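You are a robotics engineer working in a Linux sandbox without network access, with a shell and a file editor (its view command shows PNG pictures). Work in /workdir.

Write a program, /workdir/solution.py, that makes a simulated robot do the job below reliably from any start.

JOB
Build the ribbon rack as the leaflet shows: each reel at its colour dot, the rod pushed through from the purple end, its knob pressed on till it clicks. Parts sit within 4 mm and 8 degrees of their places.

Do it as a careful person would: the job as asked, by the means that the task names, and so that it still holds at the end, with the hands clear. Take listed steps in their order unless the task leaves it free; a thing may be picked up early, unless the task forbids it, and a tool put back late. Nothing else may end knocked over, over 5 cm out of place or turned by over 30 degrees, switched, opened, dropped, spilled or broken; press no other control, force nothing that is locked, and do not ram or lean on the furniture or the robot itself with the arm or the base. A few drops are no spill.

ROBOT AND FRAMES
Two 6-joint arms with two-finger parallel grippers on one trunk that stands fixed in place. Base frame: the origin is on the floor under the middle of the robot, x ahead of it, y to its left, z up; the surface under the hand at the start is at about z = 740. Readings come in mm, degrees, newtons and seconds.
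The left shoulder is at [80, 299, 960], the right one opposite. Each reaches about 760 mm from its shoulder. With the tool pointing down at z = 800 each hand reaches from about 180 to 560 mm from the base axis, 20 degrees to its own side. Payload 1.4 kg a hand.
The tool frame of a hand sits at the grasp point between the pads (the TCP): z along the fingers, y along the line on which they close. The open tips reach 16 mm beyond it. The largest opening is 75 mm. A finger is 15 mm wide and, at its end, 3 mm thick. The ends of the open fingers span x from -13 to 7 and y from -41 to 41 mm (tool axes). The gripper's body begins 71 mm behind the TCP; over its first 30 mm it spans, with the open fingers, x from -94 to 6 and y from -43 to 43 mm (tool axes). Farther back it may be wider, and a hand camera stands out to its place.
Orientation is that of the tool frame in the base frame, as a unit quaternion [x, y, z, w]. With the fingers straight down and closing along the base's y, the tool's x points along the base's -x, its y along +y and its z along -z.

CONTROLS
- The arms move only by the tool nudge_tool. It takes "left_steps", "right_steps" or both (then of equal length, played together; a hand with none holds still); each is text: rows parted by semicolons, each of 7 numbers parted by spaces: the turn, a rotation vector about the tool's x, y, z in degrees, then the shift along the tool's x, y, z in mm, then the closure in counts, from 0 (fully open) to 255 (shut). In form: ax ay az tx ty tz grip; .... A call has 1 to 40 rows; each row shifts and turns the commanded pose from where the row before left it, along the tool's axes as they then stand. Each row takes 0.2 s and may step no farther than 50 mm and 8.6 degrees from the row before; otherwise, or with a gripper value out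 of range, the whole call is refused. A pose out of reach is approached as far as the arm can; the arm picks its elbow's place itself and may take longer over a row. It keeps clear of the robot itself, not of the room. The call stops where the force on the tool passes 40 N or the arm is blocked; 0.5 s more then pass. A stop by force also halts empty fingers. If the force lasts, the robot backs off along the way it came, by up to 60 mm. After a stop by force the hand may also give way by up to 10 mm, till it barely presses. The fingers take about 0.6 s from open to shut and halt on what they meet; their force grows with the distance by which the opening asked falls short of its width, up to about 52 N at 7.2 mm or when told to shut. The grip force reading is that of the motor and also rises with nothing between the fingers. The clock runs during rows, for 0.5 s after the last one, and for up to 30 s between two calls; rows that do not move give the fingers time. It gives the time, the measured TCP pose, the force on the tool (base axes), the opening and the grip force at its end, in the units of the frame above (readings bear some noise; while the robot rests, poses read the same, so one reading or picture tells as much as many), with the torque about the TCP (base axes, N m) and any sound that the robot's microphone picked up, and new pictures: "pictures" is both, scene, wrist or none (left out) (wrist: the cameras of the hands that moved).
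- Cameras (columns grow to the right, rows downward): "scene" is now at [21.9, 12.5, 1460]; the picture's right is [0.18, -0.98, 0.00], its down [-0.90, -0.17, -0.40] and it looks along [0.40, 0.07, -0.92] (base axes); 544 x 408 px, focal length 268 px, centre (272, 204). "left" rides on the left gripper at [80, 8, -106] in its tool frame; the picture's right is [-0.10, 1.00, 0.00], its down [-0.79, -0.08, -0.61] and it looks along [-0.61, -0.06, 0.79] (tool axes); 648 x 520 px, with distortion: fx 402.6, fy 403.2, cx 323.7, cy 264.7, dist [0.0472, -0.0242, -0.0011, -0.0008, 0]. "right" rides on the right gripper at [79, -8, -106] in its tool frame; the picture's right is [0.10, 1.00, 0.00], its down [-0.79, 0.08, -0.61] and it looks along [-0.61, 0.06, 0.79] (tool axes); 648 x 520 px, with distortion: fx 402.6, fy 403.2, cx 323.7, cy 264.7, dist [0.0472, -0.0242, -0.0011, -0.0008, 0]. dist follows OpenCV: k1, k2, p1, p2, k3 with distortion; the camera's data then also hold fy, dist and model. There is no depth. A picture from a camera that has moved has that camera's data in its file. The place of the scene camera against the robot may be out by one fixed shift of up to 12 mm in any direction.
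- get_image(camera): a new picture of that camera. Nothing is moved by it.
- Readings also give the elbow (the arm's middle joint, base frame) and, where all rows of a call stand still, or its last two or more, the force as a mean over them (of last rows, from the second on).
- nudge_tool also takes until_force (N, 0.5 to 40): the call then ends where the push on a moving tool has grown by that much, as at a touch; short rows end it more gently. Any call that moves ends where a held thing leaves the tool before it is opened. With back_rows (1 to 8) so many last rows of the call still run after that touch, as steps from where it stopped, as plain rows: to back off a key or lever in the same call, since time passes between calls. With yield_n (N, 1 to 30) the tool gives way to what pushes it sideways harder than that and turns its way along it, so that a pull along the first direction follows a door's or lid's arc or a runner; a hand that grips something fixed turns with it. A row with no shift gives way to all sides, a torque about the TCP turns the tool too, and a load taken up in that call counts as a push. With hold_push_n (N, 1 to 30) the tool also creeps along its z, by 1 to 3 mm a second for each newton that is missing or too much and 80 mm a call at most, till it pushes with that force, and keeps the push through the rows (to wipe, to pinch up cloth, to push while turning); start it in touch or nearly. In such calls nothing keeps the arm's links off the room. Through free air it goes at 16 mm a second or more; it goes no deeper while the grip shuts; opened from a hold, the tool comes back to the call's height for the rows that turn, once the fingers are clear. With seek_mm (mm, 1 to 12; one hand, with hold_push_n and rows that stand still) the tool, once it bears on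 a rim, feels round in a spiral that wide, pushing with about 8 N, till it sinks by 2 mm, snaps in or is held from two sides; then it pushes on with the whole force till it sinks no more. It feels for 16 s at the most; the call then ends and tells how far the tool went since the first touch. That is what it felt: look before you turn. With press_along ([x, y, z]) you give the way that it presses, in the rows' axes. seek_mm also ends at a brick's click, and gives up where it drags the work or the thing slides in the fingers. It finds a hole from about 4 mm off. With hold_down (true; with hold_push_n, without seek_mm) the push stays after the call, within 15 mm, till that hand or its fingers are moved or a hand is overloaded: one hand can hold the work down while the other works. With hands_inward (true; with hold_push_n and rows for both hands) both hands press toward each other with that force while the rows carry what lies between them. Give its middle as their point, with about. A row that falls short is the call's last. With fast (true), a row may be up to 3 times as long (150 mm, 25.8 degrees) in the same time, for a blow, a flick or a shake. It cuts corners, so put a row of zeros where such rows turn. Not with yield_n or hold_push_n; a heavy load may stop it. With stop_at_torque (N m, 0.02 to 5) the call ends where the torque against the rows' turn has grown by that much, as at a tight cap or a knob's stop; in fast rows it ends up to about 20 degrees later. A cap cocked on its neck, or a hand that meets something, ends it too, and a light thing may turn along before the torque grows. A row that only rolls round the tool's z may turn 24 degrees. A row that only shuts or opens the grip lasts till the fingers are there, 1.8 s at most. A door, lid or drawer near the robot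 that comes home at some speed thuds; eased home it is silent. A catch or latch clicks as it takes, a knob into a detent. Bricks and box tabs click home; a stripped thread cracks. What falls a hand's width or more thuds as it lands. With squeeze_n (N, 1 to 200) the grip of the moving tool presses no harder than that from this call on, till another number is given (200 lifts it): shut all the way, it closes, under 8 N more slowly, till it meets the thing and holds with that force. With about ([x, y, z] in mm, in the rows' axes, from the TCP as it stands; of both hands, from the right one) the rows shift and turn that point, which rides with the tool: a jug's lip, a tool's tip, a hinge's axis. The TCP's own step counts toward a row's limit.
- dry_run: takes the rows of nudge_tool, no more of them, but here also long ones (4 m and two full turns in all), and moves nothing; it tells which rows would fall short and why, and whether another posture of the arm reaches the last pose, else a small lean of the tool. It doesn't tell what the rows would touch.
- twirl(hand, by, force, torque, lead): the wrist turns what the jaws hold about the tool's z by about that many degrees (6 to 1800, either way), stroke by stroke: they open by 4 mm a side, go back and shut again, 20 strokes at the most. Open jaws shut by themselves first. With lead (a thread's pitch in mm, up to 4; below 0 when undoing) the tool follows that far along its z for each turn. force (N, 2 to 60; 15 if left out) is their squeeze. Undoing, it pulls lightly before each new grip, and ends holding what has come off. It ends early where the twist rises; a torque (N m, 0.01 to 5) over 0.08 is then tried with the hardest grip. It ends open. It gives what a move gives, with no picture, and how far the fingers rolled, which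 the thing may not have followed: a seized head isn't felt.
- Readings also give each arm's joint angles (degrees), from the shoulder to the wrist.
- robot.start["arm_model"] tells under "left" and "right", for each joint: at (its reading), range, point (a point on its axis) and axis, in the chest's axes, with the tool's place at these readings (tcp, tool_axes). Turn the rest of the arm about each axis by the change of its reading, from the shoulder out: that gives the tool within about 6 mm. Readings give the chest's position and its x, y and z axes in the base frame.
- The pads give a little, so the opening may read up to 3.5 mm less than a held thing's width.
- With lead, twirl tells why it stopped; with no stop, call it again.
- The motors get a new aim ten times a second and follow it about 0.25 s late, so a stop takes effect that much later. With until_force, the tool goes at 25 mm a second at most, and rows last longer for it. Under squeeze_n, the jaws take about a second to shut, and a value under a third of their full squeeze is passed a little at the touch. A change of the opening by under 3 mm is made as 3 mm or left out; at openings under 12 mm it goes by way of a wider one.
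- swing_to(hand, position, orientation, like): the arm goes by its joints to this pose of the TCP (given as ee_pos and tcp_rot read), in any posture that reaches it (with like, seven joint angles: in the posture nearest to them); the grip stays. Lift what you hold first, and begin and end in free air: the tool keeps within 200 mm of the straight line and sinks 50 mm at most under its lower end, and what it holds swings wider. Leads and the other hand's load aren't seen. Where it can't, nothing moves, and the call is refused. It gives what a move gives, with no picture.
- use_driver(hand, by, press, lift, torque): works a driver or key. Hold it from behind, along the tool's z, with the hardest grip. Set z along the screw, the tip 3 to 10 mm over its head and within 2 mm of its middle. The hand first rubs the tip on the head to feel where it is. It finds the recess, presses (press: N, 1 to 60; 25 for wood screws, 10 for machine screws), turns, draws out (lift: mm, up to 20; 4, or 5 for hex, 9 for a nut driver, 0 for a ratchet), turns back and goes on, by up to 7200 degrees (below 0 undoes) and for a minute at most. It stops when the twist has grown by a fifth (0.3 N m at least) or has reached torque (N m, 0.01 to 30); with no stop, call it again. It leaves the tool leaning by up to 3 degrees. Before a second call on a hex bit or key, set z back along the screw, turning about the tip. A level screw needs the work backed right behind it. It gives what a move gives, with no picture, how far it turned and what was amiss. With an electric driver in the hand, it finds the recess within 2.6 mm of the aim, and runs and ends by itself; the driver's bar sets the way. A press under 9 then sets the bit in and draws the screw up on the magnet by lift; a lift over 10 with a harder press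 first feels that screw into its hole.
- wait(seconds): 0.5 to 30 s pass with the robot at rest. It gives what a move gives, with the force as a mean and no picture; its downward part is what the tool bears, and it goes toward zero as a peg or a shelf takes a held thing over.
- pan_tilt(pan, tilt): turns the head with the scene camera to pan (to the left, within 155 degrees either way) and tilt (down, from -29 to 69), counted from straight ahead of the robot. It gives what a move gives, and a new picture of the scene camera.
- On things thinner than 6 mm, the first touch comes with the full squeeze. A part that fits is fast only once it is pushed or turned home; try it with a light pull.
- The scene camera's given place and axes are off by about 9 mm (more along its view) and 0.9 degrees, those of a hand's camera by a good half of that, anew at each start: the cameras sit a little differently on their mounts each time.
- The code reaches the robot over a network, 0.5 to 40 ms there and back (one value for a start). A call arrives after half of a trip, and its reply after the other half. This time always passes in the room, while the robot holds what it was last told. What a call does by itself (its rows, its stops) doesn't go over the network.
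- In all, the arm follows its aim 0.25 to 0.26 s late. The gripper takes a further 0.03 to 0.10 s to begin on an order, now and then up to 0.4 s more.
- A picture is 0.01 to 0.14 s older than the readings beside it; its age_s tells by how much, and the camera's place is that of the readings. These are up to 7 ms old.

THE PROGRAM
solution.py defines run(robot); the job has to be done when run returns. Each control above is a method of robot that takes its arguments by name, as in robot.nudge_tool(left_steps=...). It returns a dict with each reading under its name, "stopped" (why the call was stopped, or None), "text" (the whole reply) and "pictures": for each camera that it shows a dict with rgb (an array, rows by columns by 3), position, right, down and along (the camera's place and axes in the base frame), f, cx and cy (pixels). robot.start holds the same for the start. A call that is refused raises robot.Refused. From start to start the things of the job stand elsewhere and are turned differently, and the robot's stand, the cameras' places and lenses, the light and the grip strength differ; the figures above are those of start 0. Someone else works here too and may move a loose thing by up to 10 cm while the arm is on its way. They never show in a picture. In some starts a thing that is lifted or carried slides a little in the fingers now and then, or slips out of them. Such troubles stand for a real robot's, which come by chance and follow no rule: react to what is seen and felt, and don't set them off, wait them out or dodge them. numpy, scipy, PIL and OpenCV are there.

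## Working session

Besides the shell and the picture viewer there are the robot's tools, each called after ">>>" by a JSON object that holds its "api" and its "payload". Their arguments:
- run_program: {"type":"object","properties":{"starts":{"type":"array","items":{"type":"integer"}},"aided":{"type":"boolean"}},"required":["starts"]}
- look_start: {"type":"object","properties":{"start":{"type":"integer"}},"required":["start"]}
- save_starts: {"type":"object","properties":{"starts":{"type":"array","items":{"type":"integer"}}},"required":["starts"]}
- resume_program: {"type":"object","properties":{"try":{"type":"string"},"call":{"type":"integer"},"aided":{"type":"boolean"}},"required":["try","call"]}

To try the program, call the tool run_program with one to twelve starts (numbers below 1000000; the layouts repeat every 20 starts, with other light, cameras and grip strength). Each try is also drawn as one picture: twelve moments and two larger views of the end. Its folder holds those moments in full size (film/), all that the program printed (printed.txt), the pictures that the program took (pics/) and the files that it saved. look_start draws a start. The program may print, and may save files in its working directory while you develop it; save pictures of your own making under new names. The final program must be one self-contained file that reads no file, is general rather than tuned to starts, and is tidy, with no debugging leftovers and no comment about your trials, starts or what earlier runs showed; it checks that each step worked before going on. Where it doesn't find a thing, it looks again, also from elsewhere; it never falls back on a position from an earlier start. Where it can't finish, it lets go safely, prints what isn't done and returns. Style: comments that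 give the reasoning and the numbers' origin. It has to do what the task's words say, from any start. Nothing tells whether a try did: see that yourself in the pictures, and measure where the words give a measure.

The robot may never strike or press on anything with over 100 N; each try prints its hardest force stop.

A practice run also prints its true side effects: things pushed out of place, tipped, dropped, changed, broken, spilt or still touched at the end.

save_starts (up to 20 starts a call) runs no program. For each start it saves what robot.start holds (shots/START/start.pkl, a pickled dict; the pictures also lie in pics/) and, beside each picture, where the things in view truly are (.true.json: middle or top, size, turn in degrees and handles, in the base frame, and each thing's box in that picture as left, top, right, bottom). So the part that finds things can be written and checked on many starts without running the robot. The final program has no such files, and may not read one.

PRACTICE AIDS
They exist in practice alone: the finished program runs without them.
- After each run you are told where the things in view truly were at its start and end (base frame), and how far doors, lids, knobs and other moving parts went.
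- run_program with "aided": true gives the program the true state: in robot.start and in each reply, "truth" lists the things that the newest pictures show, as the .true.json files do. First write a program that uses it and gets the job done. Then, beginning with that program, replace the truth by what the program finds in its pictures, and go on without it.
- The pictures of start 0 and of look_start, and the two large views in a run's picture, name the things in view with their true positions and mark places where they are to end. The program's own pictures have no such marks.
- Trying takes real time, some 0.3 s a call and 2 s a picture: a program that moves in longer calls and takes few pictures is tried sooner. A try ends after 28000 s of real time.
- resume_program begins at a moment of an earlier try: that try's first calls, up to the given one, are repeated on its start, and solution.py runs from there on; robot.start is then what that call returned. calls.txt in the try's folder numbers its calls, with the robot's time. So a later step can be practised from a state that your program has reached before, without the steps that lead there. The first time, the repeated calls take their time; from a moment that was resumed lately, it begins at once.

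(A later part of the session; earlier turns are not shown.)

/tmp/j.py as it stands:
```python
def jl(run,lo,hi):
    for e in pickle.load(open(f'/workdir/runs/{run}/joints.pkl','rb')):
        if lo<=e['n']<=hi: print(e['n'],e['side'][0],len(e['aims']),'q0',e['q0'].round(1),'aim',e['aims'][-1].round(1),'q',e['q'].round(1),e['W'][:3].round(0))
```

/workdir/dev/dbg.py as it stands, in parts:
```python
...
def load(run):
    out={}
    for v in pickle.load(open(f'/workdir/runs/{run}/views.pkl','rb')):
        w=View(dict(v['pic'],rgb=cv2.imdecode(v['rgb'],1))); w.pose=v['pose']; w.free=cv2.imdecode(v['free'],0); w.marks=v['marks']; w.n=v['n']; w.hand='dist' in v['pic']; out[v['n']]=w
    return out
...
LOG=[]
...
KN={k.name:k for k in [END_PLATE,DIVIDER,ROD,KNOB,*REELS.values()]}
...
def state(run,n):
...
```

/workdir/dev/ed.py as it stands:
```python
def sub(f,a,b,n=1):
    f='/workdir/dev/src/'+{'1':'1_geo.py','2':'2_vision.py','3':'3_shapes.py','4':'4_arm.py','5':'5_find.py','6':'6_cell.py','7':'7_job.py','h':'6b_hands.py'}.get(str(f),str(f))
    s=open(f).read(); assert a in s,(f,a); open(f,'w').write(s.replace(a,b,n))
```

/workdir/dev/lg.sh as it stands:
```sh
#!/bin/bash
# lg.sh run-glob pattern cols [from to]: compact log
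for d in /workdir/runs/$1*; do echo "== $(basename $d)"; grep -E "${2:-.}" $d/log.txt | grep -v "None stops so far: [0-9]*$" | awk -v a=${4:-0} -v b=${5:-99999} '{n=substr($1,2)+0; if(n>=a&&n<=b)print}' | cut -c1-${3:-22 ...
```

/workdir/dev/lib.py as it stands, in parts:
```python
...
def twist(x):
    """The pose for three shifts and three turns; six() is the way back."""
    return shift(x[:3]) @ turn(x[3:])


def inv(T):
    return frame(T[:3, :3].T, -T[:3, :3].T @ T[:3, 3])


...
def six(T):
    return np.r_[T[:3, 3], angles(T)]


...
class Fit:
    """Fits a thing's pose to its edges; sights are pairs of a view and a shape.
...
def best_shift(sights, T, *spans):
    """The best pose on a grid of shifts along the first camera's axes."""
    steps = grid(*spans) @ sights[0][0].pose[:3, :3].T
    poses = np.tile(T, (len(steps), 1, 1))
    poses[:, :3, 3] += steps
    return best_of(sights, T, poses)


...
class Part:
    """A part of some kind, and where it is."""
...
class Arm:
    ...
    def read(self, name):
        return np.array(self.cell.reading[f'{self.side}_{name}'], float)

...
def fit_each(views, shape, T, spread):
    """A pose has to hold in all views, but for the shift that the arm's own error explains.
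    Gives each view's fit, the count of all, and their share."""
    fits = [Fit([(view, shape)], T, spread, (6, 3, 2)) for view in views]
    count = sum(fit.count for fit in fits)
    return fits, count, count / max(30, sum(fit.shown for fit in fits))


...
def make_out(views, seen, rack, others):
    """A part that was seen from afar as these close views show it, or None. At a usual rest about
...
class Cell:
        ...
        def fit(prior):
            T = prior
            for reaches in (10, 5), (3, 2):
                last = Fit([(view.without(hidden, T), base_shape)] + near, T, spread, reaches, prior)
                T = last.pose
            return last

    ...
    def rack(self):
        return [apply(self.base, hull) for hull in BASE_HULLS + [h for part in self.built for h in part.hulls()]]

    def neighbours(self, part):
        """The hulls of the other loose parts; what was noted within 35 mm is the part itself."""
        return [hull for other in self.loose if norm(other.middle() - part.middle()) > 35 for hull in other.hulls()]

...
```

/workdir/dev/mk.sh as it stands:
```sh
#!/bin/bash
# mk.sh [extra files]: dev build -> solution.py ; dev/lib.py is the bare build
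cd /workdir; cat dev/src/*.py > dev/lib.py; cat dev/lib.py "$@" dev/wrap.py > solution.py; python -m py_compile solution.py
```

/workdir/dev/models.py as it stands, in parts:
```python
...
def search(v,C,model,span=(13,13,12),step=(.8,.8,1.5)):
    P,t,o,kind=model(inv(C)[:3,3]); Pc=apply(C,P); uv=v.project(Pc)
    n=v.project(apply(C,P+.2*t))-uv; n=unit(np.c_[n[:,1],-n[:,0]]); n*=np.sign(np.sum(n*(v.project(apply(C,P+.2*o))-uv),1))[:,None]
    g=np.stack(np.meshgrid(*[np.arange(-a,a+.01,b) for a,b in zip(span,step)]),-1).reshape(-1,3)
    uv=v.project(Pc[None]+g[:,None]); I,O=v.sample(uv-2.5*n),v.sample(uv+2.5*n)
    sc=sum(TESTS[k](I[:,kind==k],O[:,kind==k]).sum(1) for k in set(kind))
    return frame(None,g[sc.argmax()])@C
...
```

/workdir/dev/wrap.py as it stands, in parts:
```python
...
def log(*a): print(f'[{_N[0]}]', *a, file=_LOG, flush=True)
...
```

```bash
cd /workdir; cat > /tmp/t_ins.py <<'P'
import sys; sys.path.insert(0,'/workdir/dev')
from dbg import *
import os, lib
from multiprocessing import Pool
def cases(run):
    L=open(f'/workdir/runs/{run}/log.txt').read().split('\n')
    out=[]
    for l in L:
        m=re.match(r'\[(\d+)\] found (.*?) \[(.*)\]',l)
        if m:
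            n=int(m[1]); ls=[x for x in L if x.startswith(f'[{n}]') and ' guess ' in x]
            k=len(re.search(r'guess .*? [\d\.]+ \[(.*?)\]',ls[0])[1].split(','))
            tum=any(x.startswith(f'[{n}]') and ' tumbled ' in x for x in L)
            if tum or m[2]=='knob': out.append((n,m[2],np.array(m[3].split(),float),k))
    return out
def new_fit_each(views, shape, T, spread):
    fits = [Fit([(view, shape)], T, spread, (6, 3, 2)) for view in views]
    fits = [max(fit, Fit([(view, shape)], best_shift([(view, shape)], T, (7, .7), (7, .7), (0, 1)), spread, (4, 3, 2)), key=lambda f: f.count) if fit.share<.7 else fit for view, fit in zip(views, fits)]
    count = sum(fit.count for fit in fits)
    return fits, count, count / max(30, sum(fit.shown for fit in fits))
old=lib.fit_each
def job(run):
    V=load(run); res=[]
    for n,name,x,k in cases(run):
        j=state(run,n); kind=KN[name]; seen=Part(kind,j.base@twist(x))
        views=[V[m] for m in sorted(V) if m<=n][-k:]
        r=[]
        for f in old,new_fit_each:
            lib.fit_each=f; LOG.clear()
            p=make_out(views,seen,j.rack(),j.neighbours(seen))
            g=max([a[2] for a in LOG if a[0].strip()=='guess']); t=max([a[3] for a in LOG if a[0].strip()=='tumbled'],default=None)
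            r.append((float(g),t and float(t),None if p is None else six(inv(j.base)@p.pose).round(1)))
        d=None if r[0][2] is None or r[1][2] is None else abs(r[0][2]-r[1][2]).max()
        res.append(f'{run} {n} {name} old {r[0][:2]} new {r[1][:2]} '+('same' if d is not None and d<.5 else f'{r[0][2]} -> {r[1][2]}'))
    return res
if __name__=='__main__':
    runs=[os.path.basename(d) for d in sorted(glob.glob(sys.argv[1]))]
    with Pool(int(os.cpu_count())) as p:
        for r in p.imap(job,runs):
            for l in r: print(l,flush=True)
P
nproc; time OMP_NUM_THREADS=1 timeout 560 python /tmp/t_ins.py 'runs/03[0345]_*' > /tmp/ins.txt 2>&1; grep -v same /tmp/ins.txt; grep -c same /tmp/ins.txt
```

```text
2
030_start311 815 knob old (0.61, 0.6) new (0.95, None) [140.2 155.   -6.9  -0.2  -0.2  -0. ] -> [134.5 156.   -7.   -0.2  -0.2  -0.1]
033_start323 433 divider old (0.84, 1.0) new (0.97, None) [ -97.1 -123.4   -3.5   -0.6   -0.9  178.1] -> [ -97.8 -124.    -1.7    0.5   -0.6  178.3]
034_start319 65 end plate old (0.73, 0.61) new (0.78, 0.66) [ -78.2 -256.4   -1.5   -0.6   -0.9 -177.1] -> [ -77.7 -256.5   -1.5   -0.3    0.1  179.9]
035_start340 68 end plate old (0.82, 0.73) new (0.85, 0.79) [ -80.5 -255.7   -1.5    0.4   -0.7 -178. ] -> [ -80.5 -255.4   -1.5    0.1    0.3 -179.7]
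035_start341 361 divider old (0.83, 0.86) new (0.84, 0.86) [  21.7 -254.6   -3.3    0.5    1.5    1. ] -> [  22.1 -254.7   -3.2   -0.9    0.8 -179.1]
035_start341 741 knob old (0.67, 0.6) new (0.94, None) [136.9 158.2  -7.4  -0.4  -0.    0.5] -> [135.3 158.9  -7.4  -0.4  -0.    0.4]
035_start342 935 knob old (0.51, 0.59) new (0.93, None) [ 128.4  160.   -10.4   19.3    4.6 -175.6] -> [129.  162.6  -6.4  -0.3  -0.2   0.2]
035_start347 326 divider old (0.8, 0.78) new (0.86, None) [  23.5 -257.2   -0.5    0.2    0.8 -178.2] -> [  24.1 -256.9   -0.5    0.3    0.6 -178.3]
035_start347 384 divider old (0.82, 0.87) new (0.92, None) [  24.  -205.7   -2.5    1.8    1.  -177.9] -> [  23.2 -206.9    0.1   -0.1   -0.1 -179. ]
035_start350 305 divider old (0.84, 0.84) new (0.93, None) [ -78.  -202.9   -2.6    1.1   -1.6    1.3] -> [ -78.6 -204.    -1.5   -0.4    0.3 -179.8]
67
real	4m50.907s
user	8m44.455s
sys	0m39.394s
```

```bash
cd /workdir; sed -i 's/if tum or m\[2\]==.knob.: out/if tum: out/' /tmp/t_ins.py; ls -d runs/02[6-9]_* | tr '\n' ' '; time OMP_NUM_THREADS=1 timeout 560 python /tmp/t_ins.py 'runs/029_*' > /tmp/ins2.txt 2>&1; cat /tmp/ins2.txt | tail -40
```

```text
runs/026_start120 runs/026_start121 runs/026_start123 runs/026_start124 runs/026_start126 runs/026_start131 runs/028_start120 runs/029_start120 runs/029_start121 runs/029_start123 runs/029_start126 runs/029_start131 029_start120 293 divider old (0.45, 0.92) new (0.49, 0.92) same
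029_start120 348 divider old (0.49, 0.93) new (0.49, 0.93) same
029_start120 394 divider old (0.48, 0.94) new (0.49, 0.94) same
029_start120 440 divider old (0.46, 0.93) new (0.46, 0.93) same
029_start120 486 divider old (0.46, 0.94) new (0.47, 0.94) same
029_start120 532 divider old (0.49, 0.94) new (0.5, 0.94) same
029_start120 578 divider old (0.47, 0.88) new (0.48, 0.88) same
029_start120 624 divider old (0.54, 0.92) new (0.54, 0.92) same
029_start123 101 end plate old (0.84, 0.94) new (0.84, 0.94) same
029_start123 236 end plate old (0.26, 0.86) new (0.37, 0.86) same
029_start123 288 end plate old (0.48, 0.83) new (0.48, 0.83) same
029_start123 534 divider old (0.7, 0.89) new (0.83, 0.89) same
029_start126 502 divider old (0.37, 0.95) new (0.55, 0.95) same
029_start126 557 divider old (0.52, 0.92) new (0.74, 0.92) same
029_start126 613 divider old (0.45, 0.92) new (0.71, 0.92) same
real	1m37.245s
user	2m44.599s
sys	0m19.814s
```

```bash
cd /workdir; python - <<'P'
import sys; sys.path.insert(0,'dev')
from ed import sub
sub(5,'''    """A pose has to hold in all views, but for the shift that the arm's own error explains.
    Gives each view's fit, the count of all, and their share."""
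    fits = [Fit([(view, shape)], T, spread, (6, 3, 2)) for view in views]
''','''    """A pose has to hold in all views, but for the shift that the arm's own error explains: mostly
    2 mm, and up to 7 when it is stretched. Gives each view's fit, the count of all, and their share."""
    def fit_in(view):
        sights = [(view, shape)]
        near = Fit(sights, T, spread, (6, 3, 2))
        if near.share > .45:
            return near
        far = Fit(sights, best_shift(sights, T, (7, .7), (7, .7), (0, 1)), spread, (4, 3, 2))
        return max(near, far, key=lambda fit: fit.count)

    fits = [fit_in(view) for view in views]
''')
P
dev/mk.sh; dev/py <<'P'
import lib
sys.path.insert(0,'/tmp')
from t_ins import cases
for run,ns in ('030_start311',[815]),('035_start341',[741]),('035_start342',[935,443]),('029_start123',[534]),('029_start126',[557]):
    V=load(run)
    for n,name,x,k in cases(run):
        if n in ns:
            j=state(run,n); seen=Part(KN[name],j.base@twist(x)); views=[V[m] for m in sorted(V) if m<=n][-k:]
            LOG.clear(); p=make_out(views,seen,j.rack(),j.neighbours(seen))
            print(run,n,name,max([a[2] for a in LOG if a[0].strip()=='guess']),six(inv(j.base)@p.pose))
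P
dev/lg.sh 035_start342 "." 190 735 765 | head -40; dev/py <<'P'
exec(open('/tmp/j.py').read())
jl('035_start342',742,752)
P
```

```text
030_start311 815 knob 0.95 [134.48 155.96  -6.96  -0.22  -0.17  -0.07]
035_start341 741 knob 0.94 [135.34 158.88  -7.37  -0.4   -0.04   0.43]
035_start342 443 divider 0.58 [ -72.01 -256.74   11.    -96.1    -0.18  152.11]
035_start342 935 knob 0.93 [128.97 162.57  -6.41  -0.32  -0.15   0.22]
029_start123 534 divider 0.83 [ -57.97 -243.84   11.95   -4.44    0.13 -179.01]
029_start126 557 divider 0.74 [ -61.88 -221.64   -0.24   -0.46  125.7   126.93]
== 035_start342
[736] took yellow reel 21.6 [0.56 -0.13 -0.52 -0.21 0.15 -0.29]
[741] grip yellow reel [-1.57 -0.08 -6.65 -0. 0. 0.03] 52 0.9 SLID 21
[747] base [5.73 -1.83 2.55 -0.05 0.08 -0.07] 72 1.0
[749] >> nudge_tool None left hand out of reach, approached as far as the arm can: row 1 (row 1: joint 4 at its end (1 is at the shoulder); short by 4.0 mm and 0.0 degrees)
[749] TROUBLE the left arm does not reach there
[756] base [-4.72 2.05 0.36 -0.01 -0.21 0.01] 76 1.0
[756] REEL yellow
[759] grip yellow reel [0.25 -0.01 -0.24 -0. 0. -0.] 50 0.86 50
[765] base [-0.1 0.48 -2.28 0.06 0.11 0.11] 58 1.0
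742 l 2 q0 [22.2 54.  45.  69.8 96.9 22.9] aim [21.9 54.1 45.  69.8 96.9 22.6] q [22.1 54.7 42.3 71.5 96.9 22.8] [-2.  0. -1.]
744 l 5 q0 [22.1 54.7 42.3 71.5 96.9 22.8] aim [22.3 51.7 47.4 70.7 97.5 22.5] q [22.1 54.  43.9 72.4 97.  22.7] [ 1.  0. -0.]
745 l 3 q0 [22.1 54.  43.9 72.4 97.  22.7] aim [20.8 62.5 32.6 80.2 94.4 22. ] q [21.2 66.7 25.6 85.2 94.7 22.5] [ 3. -2. -0.]
746 l 3 q0 [21.2 66.7 25.6 85.2 94.7 22.5] aim [21.9 61.  33.4 79.5 94.8 22.8] q [21.6 64.4 26.4 82.9 94.9 22.7] [-0. -1.  0.]
748 l 2 q0 [21.6 64.4 26.4 82.9 94.9 22.7] aim [21.5 63.6 29.2 80.3 94.9 21.7] q [21.5 68.9 20.  86.  94.8 22.4] [ 2. -0. -0.]
749 l 2 q0 [21.5 68.9 20.  86.  94.8 22.4] aim [21.4 66.8 21.  83.8 94.8 22.1] q [21.5 68.  18.2 85.  94.8 22.3] [-1. -0.  0.]
751 l 4 q0 [21.5 68.  18.2 85.1 94.8 22.3] aim [22.5 51.5 46.5 64.7 97.5 22.5] q [22.4 51.8 46.6 66.7 97.1 22.5] [-2.  0. -0.]
752 r 2 q0 [-20.4   1.3 113.6  67.9  91.5 -21.2] aim [-20.5   1.5 113.8  67.6  91.7 -21.4] q [-20.4   1.3 113.6  67.9  91.5 -21.2] [-1.  0.  0.]
```

```bash
cd /workdir; cp -r dev/src dev/src_ctx11b; python dev/final.py; dev/mk.sh
```

```text
unused globals set()
attrs never read set()
2415 lines False
```

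>>> {"api": "run_program", "payload": {"starts": [352,353,354,355,356,357,358,359,360,361,362,363]}}

```text
start 352: the program ran to its end; ended at 1088 s after 895 calls; force stops 0; side effects: none; picture: runs/036_start352/film.png
truly, at the start (base frame, mm): rack divider middle [428.0, -120.0, 777.0], turned -90.0 degrees; end plate middle [428.0, -170.0, 777.0], turned -90.0 degrees; rack divider middle [428.0, -220.0, 777.0], turned -90.0 degrees; rack divider middle [528.0, -120.0, 777.0], turned -90.0 degrees; rack divider middle [528.0, -170.0, 777.0], turned -90.0 degrees; end plate middle [528.0, -220.0, 777.0], turned -90.0 degrees; ribbon reel middle [438.0, 315.0, 776.0], turned 179.0 degrees; ribbon reel middle [543.0, 315.0, 776.0], turned 178.0 degrees; ribbon reel middle [438.0, 365.0, 776.0], turned 179.0 degrees; ribbon reel middle [543.0, 365.0, 776.0], turned 178.0 degrees; ribbon reel middle [438.0, 265.0, 776.0], turned 178.0 degrees; rack rod middle [643.0, 57.0, 766.0], turned 0.0 degrees; end knob middle [643.0, 243.0, 759.0], turned -93.0 degrees; rack base middle [509.0, 85.0, 761.0], turned -90.0 degrees; ribbon project board middle [523.0, 70.0, 753.0], turned -90.0 degrees
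truly, at the end (base frame, mm): rack divider middle [512.0, 132.0, 780.0], turned -90.0 degrees; end plate middle [513.0, 166.0, 780.0], turned -90.0 degrees; rack divider middle [512.0, 101.0, 780.0], turned -90.0 degrees; rack divider middle [512.0, 70.0, 780.0], turned -90.0 degrees; rack divider middle [512.0, 39.0, 780.0], turned -90.0 degrees; end plate middle [513.0, 5.0, 780.0], turned -90.0 degrees; ribbon reel middle [513.0, 149.0, 794.0], turned 0.0 degrees; ribbon reel middle [513.0, 118.0, 794.0], turned 0.0 degrees; ribbon reel middle [513.0, 87.0, 794.0], turned 0.0 degrees; ribbon reel middle [513.0, 55.0, 794.0], turned 0.0 degrees; ribbon reel middle [513.0, 25.0, 794.0], turned 0.0 degrees; rack rod middle [513.0, 80.0, 793.0], turned 0.0 degrees; end knob middle [513.0, 184.0, 793.0], turned 0.0 degrees; rack base middle [509.0, 85.0, 761.0], turned -90.0 degrees
The rack is built.

start 353: the program ran to its end; ended at 1062 s after 887 calls; force stops 0; side effects: none; picture: runs/036_start353/film.png
truly, at the start (base frame, mm): rack divider middle [328.0, -120.0, 777.0], turned -90.0 degrees; end plate middle [328.0, -170.0, 777.0], turned -90.0 degrees; rack divider middle [328.0, -220.0, 777.0], turned -90.0 degrees; rack divider middle [428.0, -120.0, 777.0], turned -90.0 degrees; rack divider middle [428.0, -170.0, 777.0], turned -90.0 degrees; end plate middle [428.0, -220.0, 777.0], turned -90.0 degrees; ribbon reel middle [338.0, 315.0, 776.0], turned 179.0 degrees; ribbon reel middle [443.0, 315.0, 776.0], turned 178.0 degrees; ribbon reel middle [338.0, 365.0, 776.0], turned 179.0 degrees; ribbon reel middle [443.0, 365.0, 776.0], turned 178.0 degrees; ribbon reel middle [338.0, 265.0, 776.0], turned 178.0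 degrees; rack rod middle [543.0, 57.0, 766.0], turned 0.0 degrees; end knob middle [543.0, 243.0, 759.0], turned -93.0 degrees; rack base middle [409.0, 85.0, 761.0], turned -90.0 degrees; ribbon project board middle [423.0, 70.0, 753.0], turned -90.0 degrees
truly, at the end (base frame, mm): rack divider middle [413.0, 137.0, 780.0], turned -90.0 degrees; end plate middle [413.0, 172.0, 780.0], turned -90.0 degrees; rack divider middle [412.0, 106.0, 780.0], turned -90.0 degrees; rack divider middle [412.0, 75.0, 780.0], turned -90.0 degrees; rack divider middle [413.0, 45.0, 780.0], turned -90.0 degrees; end plate middle [413.0, 11.0, 780.0], turned -90.0 degrees; ribbon reel middle [412.0, 153.0, 794.0], turned -180.0 degrees; ribbon reel middle [413.0, 120.0, 794.0], turned -180.0 degrees; ribbon reel middle [413.0, 89.0, 794.0], turned -180.0 degrees; ribbon reel middle [413.0, 59.0, 794.0], turned -180.0 degrees; ribbon reel middle [413.0, 31.0, 794.0], turned -180.0 degrees; rack rod middle [413.0, 87.0, 793.0], turned 0.0 degrees; end knob middle [413.0, 191.0, 793.0], turned 179.0 degrees; rack base middle [409.0, 91.0, 761.0], turned -90.0 degrees; ribbon project board middle [423.0, 70.0, 753.0], turned -90.0 degrees
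The rack is built.

start 354: the program ran to its end; ended at 967 s after 799 calls; force stops 0; side effects: none; picture: runs/036_start354/film.png
truly, at the start (base frame, mm): rack divider middle [328.0, -120.0, 777.0], turned -90.0 degrees; end plate middle [328.0, -170.0, 777.0], turned -90.0 degrees; rack divider middle [328.0, -220.0, 777.0], turned -90.0 degrees; rack divider middle [428.0, -170.0, 777.0], turned -90.0 degrees; end plate middle [428.0, -220.0, 777.0], turned -90.0 degrees; ribbon reel middle [338.0, 315.0, 776.0], turned 179.0 degrees; ribbon reel middle [443.0, 315.0, 776.0], turned 178.0 degrees; ribbon reel middle [338.0, 365.0, 776.0], turned 179.0 degrees; ribbon reel middle [443.0, 365.0, 776.0], turned 178.0 degrees; ribbon reel middle [338.0, 265.0, 776.0], turned 178.0 degrees; rack rod middle [543.0, 57.0, 766.0], turned 0.0 degrees; end knob middle [543.0, 243.0, 759.0], turned -93.0 degrees; rack base middle [409.0, 85.0, 761.0], turned -90.0 degrees; ribbon project board middle [423.0, 70.0, 753.0], turned -90.0 degrees
truly, at the end (base frame, mm): rack divider middle [412.0, 100.0, 780.0], turned -90.0 degrees; end plate middle [413.0, 165.0, 780.0], turned -90.0 degrees; rack divider middle [412.0, 131.0, 780.0], turned -90.0 degrees; rack divider middle [411.0, 38.0, 780.0], turned -90.0 degrees; rack divider middle [411.0, 69.0, 780.0], turned -90.0 degrees; end plate middle [412.0, 4.0, 780.0], turned -90.0 degrees; ribbon reel middle [412.0, 147.0, 794.0], turned 180.0 degrees; ribbon reel middle [412.0, 114.0, 794.0], turned 180.0 degrees; ribbon reel middle [412.0, 83.0, 794.0], turned 180.0 degrees; ribbon reel middle [412.0, 53.0, 794.0], turned 180.0 degrees; ribbon reel middle [412.0, 24.0, 794.0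], turned 180.0 degrees; rack rod middle [412.0, 79.0, 793.0], turned 0.0 degrees; end knob middle [413.0, 183.0, 793.0], turned 180.0 degrees; rack base middle [408.0, 85.0, 761.0], turned -90.0 degrees; ribbon project board middle [423.0, 70.0, 753.0], turned -90.0 degrees
The rack is built.

start 355: the program ran to its end; ended at 885 s after 732 calls; force stops 0; side effects: none; picture: runs/036_start355/film.png
truly, at the start (base frame, mm): rack divider middle [328.0, -170.0, 777.0], turned -90.0 degrees; end plate middle [328.0, -220.0, 777.0], turned -90.0 degrees; rack divider middle [328.0, -270.0, 777.0], turned -90.0 degrees; rack divider middle [428.0, -170.0, 777.0], turned -90.0 degrees; rack divider middle [428.0, -220.0, 777.0], turned -90.0 degrees; end plate middle [428.0, -270.0, 777.0], turned -90.0 degrees; ribbon reel middle [338.0, 265.0, 776.0], turned 179.0 degrees; ribbon reel middle [443.0, 265.0, 776.0], turned 178.0 degrees; ribbon reel middle [338.0, 315.0, 776.0], turned 179.0 degrees; ribbon reel middle [443.0, 315.0, 776.0], turned 178.0 degrees; ribbon reel middle [338.0, 215.0, 776.0], turned 178.0 degrees; rack rod middle [543.0, 7.0, 766.0], turned 0.0 degrees; end knob middle [543.0, 193.0, 759.0], turned -93.0 degrees; rack base middle [409.0, 35.0, 761.0], turned -90.0 degrees; ribbon project board middle [423.0, 20.0, 753.0], turned -90.0 degrees
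truly, at the end (base frame, mm): rack divider middle [413.0, 50.0, 780.0], turned -90.0 degrees; end plate middle [413.0, 116.0, 780.0], turned -90.0 degrees; rack divider middle [413.0, 81.0, 780.0], turned -90.0 degrees; rack divider middle [413.0, -11.0, 780.0], turned -90.0 degrees; rack divider middle [413.0, 19.0, 780.0], turned -90.0 degrees; end plate middle [413.0, -45.0, 780.0], turned -90.0 degrees; ribbon reel middle [413.0, 97.0, 794.0], turned -180.0 degrees; ribbon reel middle [413.0, 64.0, 794.0], turned -180.0 degrees; ribbon reel middle [413.0, 33.0, 794.0], turned -180.0 degrees; ribbon reel middle [413.0, 3.0, 794.0], turned -180.0 degrees; ribbon reel middle [413.0, -25.0, 794.0], turned 0.0 degrees; rack rod middle [413.0, 30.0, 794.0], turned 0.0 degrees; end knob middle [413.0, 135.0, 794.0], turned -2.0 degrees; rack base middle [409.0, 35.0, 761.0], turned -90.0 degrees
The rack is built.

start 356: the program ran to its end; ended at 1072 s after 905 calls; force stops 0; side effects: none; picture: runs/036_start356/film.png
truly, at the start (base frame, mm): rack divider middle [378.0, -120.0, 777.0], turned -90.0 degrees; end plate middle [378.0, -170.0, 777.0], turned -90.0 degrees; rack divider middle [378.0, -220.0, 777.0], turned -90.0 degrees; rack divider middle [478.0, -120.0, 777.0], turned -90.0 degrees; rack divider middle [478.0, -170.0, 777.0], turned -90.0 degrees; end plate middle [478.0, -220.0, 777.0], turned -90.0 degrees; ribbon reel middle [388.0, 315.0, 776.0], turned 179.0 degrees; ribbon reel middle [493.0, 315.0, 776.0], turned 178.0 degrees; ribbon reel middle [388.0, 365.0, 776.0], turned 179.0 degrees; ribbon reel middle [493.0, 365.0, 776.0], turned 178.0 degrees; ribbon reel middle [388.0, 265.0, 776.0],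 turned 178.0 degrees; rack rod middle [593.0, 57.0, 766.0], turned 0.0 degrees; end knob middle [593.0, 243.0, 759.0], turned -93.0 degrees; rack base middle [459.0, 85.0, 761.0], turned -90.0 degrees; ribbon project board middle [473.0, 70.0, 753.0], turned -90.0 degrees
truly, at the end (base frame, mm): end plate middle [463.0, 165.0, 780.0], turned -90.0 degrees; end plate middle [463.0, 4.0, 780.0], turned -90.0 degrees; ribbon reel middle [463.0, 148.0, 794.0], turned 180.0 degrees; ribbon reel middle [463.0, 115.0, 794.0], turned 180.0 degrees; ribbon reel middle [463.0, 83.0, 794.0], turned 0.0 degrees; ribbon reel middle [463.0, 54.0, 794.0], turned 0.0 degrees; ribbon reel middle [463.0, 25.0, 794.0], turned 0.0 degrees; rack rod middle [463.0, 79.0, 794.0], turned 0.0 degrees; end knob middle [463.0, 183.0, 794.0], turned -180.0 degrees; rack base middle [459.0, 85.0, 761.0], turned -90.0 degrees; ribbon project board middle [473.0, 70.0, 753.0], turned -90.0 degrees
The rack is built.

start 357: the program ran to its end; ended at 1550 s after 1332 calls; force stops 0; side effects: none; picture: runs/036_start357/film.png
truly, at the start (base frame, mm): rack divider middle [278.0, -120.0, 777.0], turned -90.0 degrees; end plate middle [278.0, -170.0, 777.0], turned -90.0 degrees; rack divider middle [278.0, -220.0, 777.0], turned -90.0 degrees; rack divider middle [378.0, -120.0, 777.0], turned -90.0 degrees; rack divider middle [378.0, -170.0, 777.0], turned -90.0 degrees; end plate middle [378.0, -220.0, 777.0], turned -90.0 degrees; ribbon reel middle [288.0, 315.0, 776.0], turned 179.0 degrees; ribbon reel middle [393.0, 315.0, 776.0], turned 178.0 degrees; ribbon reel middle [288.0, 365.0, 776.0], turned 179.0 degrees; ribbon reel middle [393.0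, 365.0, 776.0], turned 178.0 degrees; ribbon reel middle [288.0, 265.0, 776.0], turned 178.0 degrees; rack rod middle [493.0, 57.0, 766.0], turned 0.0 degrees; end knob middle [493.0, 243.0, 759.0], turned -93.0 degrees; rack base middle [359.0, 85.0, 761.0], turned -90.0 degrees; ribbon project board middle [373.0, 70.0, 753.0], turned -90.0 degrees; leaflet middle [702.0, 44.0, 873.0], turned -99.0 degrees
truly, at the end (base frame, mm): rack divider middle [359.0, 135.0, 780.0], turned -90.0 degrees; end plate middle [359.0, 159.0, 787.0], turned 90.0 degrees; rack divider middle [360.0, 106.0, 780.0], turned -90.0 degrees; rack divider middle [360.0, 75.0, 780.0], turned -90.0 degrees; rack divider middle [361.0, 44.0, 780.0], turned -90.0 degrees; end plate middle [361.0, 10.0, 780.0], turned -90.0 degrees; ribbon reel middle [288.0, 315.0, 776.0], turned -180.0 degrees; ribbon reel middle [258.0, 25.0, 775.0], turned 0.0 degrees; ribbon reel middle [360.0, 92.0, 794.0], turned 0.0 degrees; ribbon reel middle [360.0, 60.0, 794.0], turned -180.0 degrees; ribbon reel middle [360.0, 30.0, 794.0], turned 0.0 degrees; rack rod middle [493.0, 57.0, 766.0], turned 0.0 degrees; end knob middle [493.0, 243.0, 759.0], turned -92.0 degrees; rack base middle [356.0, 90.0, 761.0], turned -90.0 degrees; ribbon project board middle [373.0, 70.0, 753.0], turned -90.0 degrees
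Stopped: the yellow reel does not go in. Not done: the yellow reel, the red reel, the rod, the knob

start 358: the program ran to its end; ended at 915 s after 759 calls; force stops 0; side effects: none; picture: runs/036_start358/film.png
truly, at the start (base frame, mm): rack divider middle [328.0, -170.0, 777.0], turned -90.0 degrees; end plate middle [328.0, -220.0, 777.0], turned -90.0 degrees; rack divider middle [328.0, -270.0, 777.0], turned -90.0 degrees; rack divider middle [428.0, -170.0, 777.0], turned -90.0 degrees; rack divider middle [428.0, -220.0, 777.0], turned -90.0 degrees; end plate middle [428.0, -270.0, 777.0], turned -90.0 degrees; ribbon reel middle [338.0, 265.0, 776.0], turned 179.0 degrees; ribbon reel middle [443.0, 265.0, 776.0], turned 178.0 degrees; ribbon reel middle [338.0, 315.0, 776.0], turned 179.0 degrees; ribbon reel middle [443.0, 315.0, 776.0], turned 178.0 degrees; ribbon reel middle [338.0, 215.0, 776.0], turned 178.0 degrees; rack rod middle [543.0, 7.0, 766.0], turned 0.0 degrees; end knob middle [543.0, 193.0, 759.0], turned -93.0 degrees; rack base middle [409.0, 35.0, 761.0], turned -90.0 degrees; ribbon project board middle [423.0, 20.0, 753.0], turned -90.0 degrees
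truly, at the end (base frame, mm): rack divider middle [412.0, 81.0, 780.0], turned -90.0 degrees; end plate middle [413.0, 116.0, 780.0], turned -90.0 degrees; rack divider middle [412.0, 51.0, 780.0], turned -90.0 degrees; rack divider middle [412.0, -11.0, 780.0], turned -90.0 degrees; rack divider middle [412.0, 20.0, 780.0], turned -90.0 degrees; end plate middle [413.0, -45.0, 780.0], turned -90.0 degrees; ribbon reel middle [413.0, 95.0, 794.0], turned 180.0 degrees; ribbon reel middle [413.0, 65.0, 794.0], turned 180.0 degrees; ribbon reel middle [413.0, 35.0, 794.0], turned 180.0 degrees; ribbon reel middle [413.0, 4.0, 794.0], turned 0.0 degrees; ribbon reel middle [412.0, -25.0, 794.0], turned 0.0 degrees; rack rod middle [413.0, 30.0, 793.0], turned 0.0 degrees; end knob middle [413.0, 134.0, 793.0], turned 1.0 degrees; rack base middle [409.0, 35.0, 761.0], turned -90.0 degrees
The rack is built.

start 359: the program ran to its end; ended at 925 s after 796 calls; force stops 0; side effects: none; picture: runs/036_start359/film.png
truly, at the start (base frame, mm): rack divider middle [228.0, -170.0, 777.0], turned -90.0 degrees; end plate middle [228.0, -220.0, 777.0], turned -90.0 degrees; rack divider middle [228.0, -270.0, 777.0], turned -90.0 degrees; rack divider middle [328.0, -170.0, 777.0], turned -90.0 degrees; rack divider middle [328.0, -220.0, 777.0], turned -90.0 degrees; end plate middle [328.0, -270.0, 777.0], turned -90.0 degrees; ribbon reel middle [238.0, 265.0, 776.0], turned 179.0 degrees; ribbon reel middle [343.0, 265.0, 776.0], turned 178.0 degrees; ribbon reel middle [238.0, 315.0, 776.0], turned 179.0 degrees; ribbon reel middle [343.0, 315.0, 776.0], turned 178.0 degrees; ribbon reel middle [238.0, 215.0, 776.0], turned 178.0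 degrees; rack rod middle [443.0, 7.0, 766.0], turned 0.0 degrees; end knob middle [443.0, 193.0, 759.0], turned -93.0 degrees; rack base middle [309.0, 35.0, 761.0], turned -90.0 degrees; ribbon project board middle [323.0, 20.0, 753.0], turned -90.0 degrees; leaflet middle [622.0, -56.0, 873.0], turned -91.0 degrees
truly, at the end (base frame, mm): rack divider middle [312.0, 96.0, 780.0], turned -89.0 degrees; end plate middle [311.0, 130.0, 780.0], turned -89.0 degrees; rack divider middle [313.0, 66.0, 780.0], turned -89.0 degrees; rack divider middle [313.0, 34.0, 780.0], turned -89.0 degrees; rack divider middle [313.0, 4.0, 780.0], turned -89.0 degrees; end plate middle [315.0, -30.0, 780.0], turned -89.0 degrees; ribbon reel middle [311.0, 110.0, 794.0], turned -179.0 degrees; ribbon reel middle [312.0, 81.0, 794.0], turned -179.0 degrees; ribbon reel middle [313.0, 48.0, 794.0], turned -179.0 degrees; ribbon reel middle [313.0, 20.0, 794.0], turned -179.0 degrees; ribbon reel middle [314.0, -10.0, 794.0], turned -179.0 degrees; rack rod middle [313.0, 45.0, 793.0], turned 1.0 degrees; end knob middle [311.0, 149.0, 793.0], turned -179.0 degrees; rack base middle [309.0, 50.0, 761.0], turned -89.0 degrees; ribbon project board middle [323.0, 20.0, 753.0], turned -90.0 degrees
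The rack is built.

start 360: the program ran to its end; ended at 1136 s after 930 calls; force stops 0; side effects: none; picture: runs/036_start360/film.png
truly, at the start (base frame, mm): rack divider middle [228.0, -170.0, 777.0], turned -90.0 degrees; end plate middle [228.0, -220.0, 777.0], turned -90.0 degrees; rack divider middle [228.0, -270.0, 777.0], turned -90.0 degrees; rack divider middle [328.0, -170.0, 777.0], turned -90.0 degrees; rack divider middle [328.0, -220.0, 777.0], turned -90.0 degrees; end plate middle [328.0, -270.0, 777.0], turned -90.0 degrees; ribbon reel middle [238.0, 265.0, 776.0], turned 179.0 degrees; ribbon reel middle [343.0, 265.0, 776.0], turned 178.0 degrees; ribbon reel middle [238.0, 315.0, 776.0], turned 179.0 degrees; ribbon reel middle [343.0, 315.0, 776.0], turned 178.0 degrees; ribbon reel middle [238.0, 215.0, 776.0], turned 178.0 degrees; rack rod middle [443.0, 7.0, 766.0], turned 0.0 degrees; end knob middle [443.0, 193.0, 759.0], turned -93.0 degrees; rack base middle [309.0, 35.0, 761.0], turned -90.0 degrees; ribbon project board middle [323.0, 20.0, 753.0], turned -90.0 degrees; leaflet middle [614.0, 42.0, 873.0], turned -92.0 degrees
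truly, at the end (base frame, mm): rack divider middle [312.0, 53.0, 780.0], turned -90.0 degrees; end plate middle [313.0, 118.0, 780.0], turned -90.0 degrees; rack divider middle [312.0, 84.0, 780.0], turned -90.0 degrees; rack divider middle [312.0, -8.0, 780.0], turned -90.0 degrees; rack divider middle [312.0, 22.0, 780.0], turned -90.0 degrees; end plate middle [313.0, -43.0, 780.0], turned -90.0 degrees; ribbon reel middle [312.0, 101.0, 794.0], turned 0.0 degrees; ribbon reel middle [312.0, 69.0, 794.0], turned -180.0 degrees; ribbon reel middle [313.0, 37.0, 794.0], turned -180.0 degrees; ribbon reel middle [313.0, 8.0, 794.0], turned -180.0 degrees; ribbon reel middle [313.0, -22.0, 794.0], turned -180.0 degrees; rack rod middle [313.0, 33.0, 793.0], turned 0.0 degrees; end knob middle [313.0, 137.0, 793.0], turned 180.0 degrees; rack base middle [309.0, 38.0, 761.0], turned -90.0 degrees; ribbon project board middle [323.0, 20.0, 753.0], turned -90.0 degrees
The rack is built.

start 361: the program ran to its end; ended at 1097 s after 881 calls; force stops 0; side effects: none; picture: runs/036_start361/film.png
truly, at the start (base frame, mm): rack divider middle [328.0, -120.0, 777.0], turned -90.0 degrees; end plate middle [328.0, -170.0, 777.0], turned -90.0 degrees; rack divider middle [328.0, -220.0, 777.0], turned -90.0 degrees; rack divider middle [428.0, -120.0, 777.0], turned -90.0 degrees; rack divider middle [428.0, -170.0, 777.0], turned -90.0 degrees; end plate middle [428.0, -220.0, 777.0], turned -90.0 degrees; ribbon reel middle [338.0, 315.0, 776.0], turned 179.0 degrees; ribbon reel middle [443.0, 315.0, 776.0], turned 178.0 degrees; ribbon reel middle [338.0, 365.0, 776.0], turned 179.0 degrees; ribbon reel middle [443.0, 365.0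, 776.0], turned 178.0 degrees; ribbon reel middle [338.0, 265.0, 776.0], turned 178.0 degrees; rack rod middle [543.0, 57.0, 766.0], turned 0.0 degrees; end knob middle [543.0, 243.0, 759.0], turned -93.0 degrees; rack base middle [409.0, 85.0, 761.0], turned -90.0 degrees; ribbon project board middle [423.0, 70.0, 753.0], turned -90.0 degrees
truly, at the end (base frame, mm): rack divider middle [413.0, 101.0, 780.0], turned -90.0 degrees; end plate middle [413.0, 166.0, 780.0], turned -90.0 degrees; rack divider middle [413.0, 132.0, 780.0], turned -90.0 degrees; rack divider middle [412.0, 39.0, 780.0], turned -90.0 degrees; rack divider middle [412.0, 70.0, 780.0], turned -90.0 degrees; end plate middle [413.0, 5.0, 780.0], turned -90.0 degrees; ribbon reel middle [413.0, 146.0, 794.0], turned 180.0 degrees; ribbon reel middle [413.0, 115.0, 794.0], turned 180.0 degrees; ribbon reel middle [413.0, 86.0, 794.0], turned 0.0 degrees; ribbon reel middle [413.0, 54.0, 794.0], turned 180.0 degrees; ribbon reel middle [413.0, 25.0, 794.0], turned 180.0 degrees; rack rod middle [413.0, 81.0, 793.0], turned 0.0 degrees; end knob middle [413.0, 185.0, 793.0], turned 180.0 degrees; rack base middle [409.0, 85.0, 761.0], turned -90.0 degrees; ribbon project board middle [423.0, 70.0, 753.0], turned -90.0 degrees
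The rack is built.

start 362: the program ran to its end; ended at 1107 s after 912 calls; force stops 0; side effects: none; picture: runs/036_start362/film.png
truly, at the start (base frame, mm): rack divider middle [428.0, -120.0, 777.0], turned -90.0 degrees; end plate middle [428.0, -170.0, 777.0], turned -90.0 degrees; rack divider middle [428.0, -220.0, 777.0], turned -90.0 degrees; rack divider middle [528.0, -120.0, 777.0], turned -90.0 degrees; rack divider middle [528.0, -170.0, 777.0], turned -90.0 degrees; end plate middle [528.0, -220.0, 777.0], turned -90.0 degrees; ribbon reel middle [438.0, 315.0, 776.0], turned 179.0 degrees; ribbon reel middle [543.0, 315.0, 776.0], turned 178.0 degrees; ribbon reel middle [438.0, 365.0, 776.0], turned 179.0 degrees; ribbon reel middle [543.0, 365.0, 776.0], turned 178.0 degrees; ribbon reel middle [438.0, 265.0, 776.0], turned 178.0 degrees; rack rod middle [643.0, 57.0, 766.0], turned 0.0 degrees
truly, at the end (base frame, mm): rack divider middle [513.0, 99.0, 780.0], turned -90.0 degrees; end plate middle [513.0, 165.0, 780.0], turned -90.0 degrees; rack divider middle [512.0, 131.0, 780.0], turned -90.0 degrees; rack divider middle [513.0, 69.0, 780.0], turned -90.0 degrees; rack divider middle [512.0, 38.0, 780.0], turned -90.0 degrees; end plate middle [512.0, 4.0, 780.0], turned -90.0 degrees; ribbon reel middle [512.0, 147.0, 794.0], turned 0.0 degrees; ribbon reel middle [512.0, 115.0, 794.0], turned 180.0 degrees; ribbon reel middle [512.0, 85.0, 794.0], turned 0.0 degrees; ribbon reel middle [512.0, 54.0, 794.0], turned 0.0 degrees; ribbon reel middle [512.0, 24.0, 794.0], turned 0.0 degrees; rack rod middle [513.0, 80.0, 793.0], turned 0.0 degrees; end knob middle [513.0, 184.0, 793.0], turned 0.0 degrees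; rack base middle [508.0, 84.0, 761.0], turned -90.0 degrees
The rack is built.

start 363: the program ran to its end; ended at 1041 s after 876 calls; force stops 0; side effects: none; picture: runs/036_start363/film.png
truly, at the start (base frame, mm): rack divider middle [378.0, -170.0, 777.0], turned -90.0 degrees; end plate middle [378.0, -220.0, 777.0], turned -90.0 degrees; rack divider middle [378.0, -270.0, 777.0], turned -90.0 degrees; rack divider middle [478.0, -170.0, 777.0], turned -90.0 degrees; rack divider middle [478.0, -220.0, 777.0], turned -90.0 degrees; end plate middle [478.0, -270.0, 777.0], turned -90.0 degrees; ribbon reel middle [388.0, 265.0, 776.0], turned 179.0 degrees; ribbon reel middle [493.0, 265.0, 776.0], turned 178.0 degrees; ribbon reel middle [388.0, 315.0, 776.0], turned 179.0 degrees; ribbon reel middle [493.0, 315.0, 776.0], turned 178.0 degrees; ribbon reel middle [388.0, 215.0, 776.0], turned 178.0 degrees; rack rod middle [593.0, 7.0, 766.0], turned 0.0 degrees; end knob middle [593.0, 193.0, 759.0], turned -93.0 degrees
truly, at the end (base frame, mm): rack divider middle [463.0, 82.0, 780.0], turned -90.0 degrees; end plate middle [463.0, -45.0, 780.0], turned -90.0 degrees; rack divider middle [463.0, 51.0, 780.0], turned -90.0 degrees; rack divider middle [463.0, -11.0, 780.0], turned -90.0 degrees; rack divider middle [463.0, 20.0, 780.0], turned -90.0 degrees; end plate middle [463.0, 116.0, 780.0], turned -90.0 degrees; ribbon reel middle [463.0, 97.0, 794.0], turned 0.0 degrees; ribbon reel middle [463.0, 66.0, 794.0], turned 0.0 degrees; ribbon reel middle [463.0, 34.0, 794.0], turned 0.0 degrees; ribbon reel middle [463.0, 3.0, 794.0], turned 0.0 degrees; ribbon reel middle [463.0, -25.0, 794.0], turned 0.0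 degrees; rack rod middle [463.0, 29.0, 793.0], turned 0.0 degrees; end knob middle [463.0, 133.0, 793.0], turned 0.0 degrees; rack base middle [459.0, 35.0, 761.0], turned -90.0 degrees
The rack is built.
```

```bash
cd /workdir; dev/lg.sh "036*" "TROUBLE|Traceback|>> nudge|  pass|  turn " 150 | grep -v "heard: snap" | grep -v ">> nudge_tool stopped" | head -80; dev/lg.sh "036_start357" "left |PLATE|REEL|ROD|KNOB|found" 150; dev/lg.sh "036_start356" "left " 150
```

```text
== 036_start352
== 036_start353
== 036_start354
== 036_start355
== 036_start356
== 036_start357
[128] TROUBLE stopped in row 4 (left hand): the held thing left the tool; the commanded pose is now the measured one
[157] pass left 46 8 [430. 0. 898. 50.58 -44.01 -14.71] [-0.02 -0.05 -1.]
[827] TROUBLE the yellow reel does not go in
[891] TROUBLE the yellow reel does not go in
[1000] TROUBLE the yellow reel does not go in
[1015] TROUBLE the base is not where it was
[1106] TROUBLE the yellow reel does not go in
[1134] TROUBLE stopped in row 7 (right hand): the held thing left the tool; the commanded pose is now the measured one
[1220] TROUBLE the yellow reel does not go in
[1323] TROUBLE the yellow reel does not go in
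[1323] Traceback (most recent call last):
== 036_start358
== 036_start359
== 036_start360
[507] TROUBLE stopped in row 7 (left hand): the held thing left the tool; the commanded pose is now the measured one
[612] TROUBLE stopped in row 6 (left hand): the held thing left the tool; the commanded pose is now the measured one
[681] TROUBLE stopped in row 7 (left hand): the held thing left the tool; the commanded pose is now the measured one
[719] pass left 54.0 8 [430. 0. 898. 54.43 -32.11 17.16] [0. 0.01 -1.]
== 036_start361
[195] TROUBLE stopped in row 9 (right hand): the held thing left the tool; the commanded pose is now the measured one
[232] pass right 12 8 [430. 0. 898. -44.56 22.66 40.83] [-0.01 0. -1.]
== 036_start362
== 036_start363
[634] TROUBLE stopped in row 8 (left hand): the held thing left the tool; the commanded pose is now the measured one
== 036_start357
[49] PLATE 0
[65] found end plate [-79.46 -256.39 -1.5 1.3 -1.2 -179.96]
[103] left end plate [0.65 0.21 0.52 0.36 0.06 0.85] 89 0.77
[103] PLATE 0
[128] >> nudge_tool stopped in row 4 (left hand): the held thing left the tool; the commanded pose is now the measured one stopped in row 4 (left ha
[128] TROUBLE stopped in row 4 (left hand): the held thing left the tool; the commanded pose is now the measured one
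[139] PLATE 0
[145] found end plate [-19.54 133.33 -12.14 9.75 -120.88 -120.98]
[157] pass left 46 8 [430. 0. 898. 50.58 -44.01 -14.71] [-0.02 -0.05 -1.]
[214] left end plate [0.61 0.32 0.37 0.12 0.09 0.01] 94 0.82
[214] PLATE 0
[251] left end plate [0.39 0.01 -0.12 -0.25 0.01 0.16] 59 0.72
[251] PLATE 5
[315] found end plate [20.03 -307.33 -2.75 0.53 -0.41 -179.23]
[356] left end plate [0.66 0.21 0.5 0.35 0.07 1.22] 92 0.8
[356] PLATE 1
[363] found divider [-78.5 -205.19 -1.19 -0.43 0.06 -178.64]
[409] left divider [0.3 -0.12 0.27 -0.28 0. 0.] 41 0.53
[409] PLATE 1
[448] left divider [0.05 -0.13 0.08 -0.16 0. -0.51] 73 0.78
[448] PLATE 2
[457] found divider [-81.55 -306.84 -0.23 -0.97 -0.66 -179.2]
[494] left divider [0.33 -0.2 0.26 -0.48 0.01 0.03] 43 0.55
[494] PLATE 2
[534] left divider [0.11 0.07 -0.08 0.02 0. -0.11] 69 0.81
[534] PLATE 3
[543] found divider [19.33 -207.67 -0.78 -1.21 1.27 179.33]
[581] left divider [0.46 -0.44 0.79 -0.14 0.03 -0.11] 64 0.84
[581] PLATE 4
[588] found divider [19.17 -258.15 -0.59 -1.3 -0.6 -178.13]
[626] left divider [-0.04 -0.34 0.16 -0.51 -0. 0.13] 56 0.72
[626] REEL purple
[635] found purple reel [-67. 181.29 12.92 -0.12 -0.48 179.46]
[664] left purple reel [-0.39 -0.08 0.19 0.22 -0. 0.] 59 0.76
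[664] REEL blue
[670] found blue reel [34.57 283.48 13.34 0.58 1.39 -179.93]
[707] left blue reel [-0.45 -0.09 -0.12 0.06 0. -0.16] 60 0.77
[707] REEL green
[713] found green reel [-69.9 282.31 11.59 -0.15 0.13 179.75]
[753] left green reel [-0.43 0.05 -0.58 0.06 -0. -0.18] 23 0.29
[756] left green reel [0.16 1.66 -0.68 -0.26 -0. 0.02] 67 0.86
[756] REEL yellow
[762] found yellow reel [34.82 232.02 11.51 -0.19 -0.37 179.61]
[834] REEL yellow
[929] REEL yellow
[937] found yellow reel [-97.53 -118.3 10.81 0.26 -0.5 179.83]
[1007] REEL yellow
[1023] REEL yellow
[1134] >> nudge_tool stopped in row 7 (right hand): the held thing left the tool; the commanded pose is now the measured one stopped in row 7 (right
[1134] TROUBLE stopped in row 7 (right hand): the held thing left the tool; the commanded pose is now the measured one
[1148] REEL yellow
[1157] found yellow reel [-99.39 -65.58 9.97 -0. 0. 179.82]
[1227] REEL yellow
== 036_start356
[102] left end plate [-0.11 0.26 1.12 0.35 0.05 0.52] 100 0.88
[148] left end plate [0.61 -0.6 0.42 -0.96 0.05 -1.16] 67 0.74
[217] left end plate [-0.1 -0.14 1.37 0.02 0.06 0.55] 94 0.82
[274] left divider [0.26 -0.02 0.39 -0.31 0.01 0.32] 52 0.67
[316] left divider [0.36 0.11 0.67 0.36 0.03 -0.19] 48 0.62
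[365] left divider [0.31 -0.29 0.64 -0.19 0.01 0.1] 62 0.79
[406] left divider [0.41 0.21 0.78 0.35 0.04 -0.04] 61 0.79
[455] left divider [-0.06 -0.38 0.19 -0.09 0. 0.32] 58 0.74
[494] left divider [-0.21 0.04 -0.05 0.57 -0. -0.28] 54 0.7
[539] left divider [0. -0.16 0.01 -0.25 0. 0.44] 54 0.67
[580] left purple reel [0.82 0.43 -0.96 -1.25 0. 1.05] 76 0.67
[616] left blue reel [-0.23 0.32 0. 0.06 0. -0.36] 62 0.72
[665] left green reel [0.57 0.49 -0.95 -0.68 -0. 1.1] 52 0.62
[704] left yellow reel [0.9 0.34 -0.52 -0.4 0. -0.15] 74 0.86
[740] left red reel [1.01 0.66 -0.91 -0.31 -0. 1.22] 60 0.7
[743] left red reel [0.33 0.17 -0.4 -0.24 -0. -0.09] 68 0.72
[743] left yellow reel [0.36 -0.23 -0.31 -0.03 0. -0.1] 66 0.72
[743] left green reel [0.22 -0.24 0.16 0.09 -0. 0.06] 65 0.74
[743] left blue reel [0.54 0.54 -0.15 0.03 0. -0.03] 59 0.67
[743] left purple reel [0.18 -0.11 0.37 -0.01 0. -0.07] 69 0.77
[902] left knob [-0.45 0. 0.01 0. 0. -0.02] 13 0.3
```

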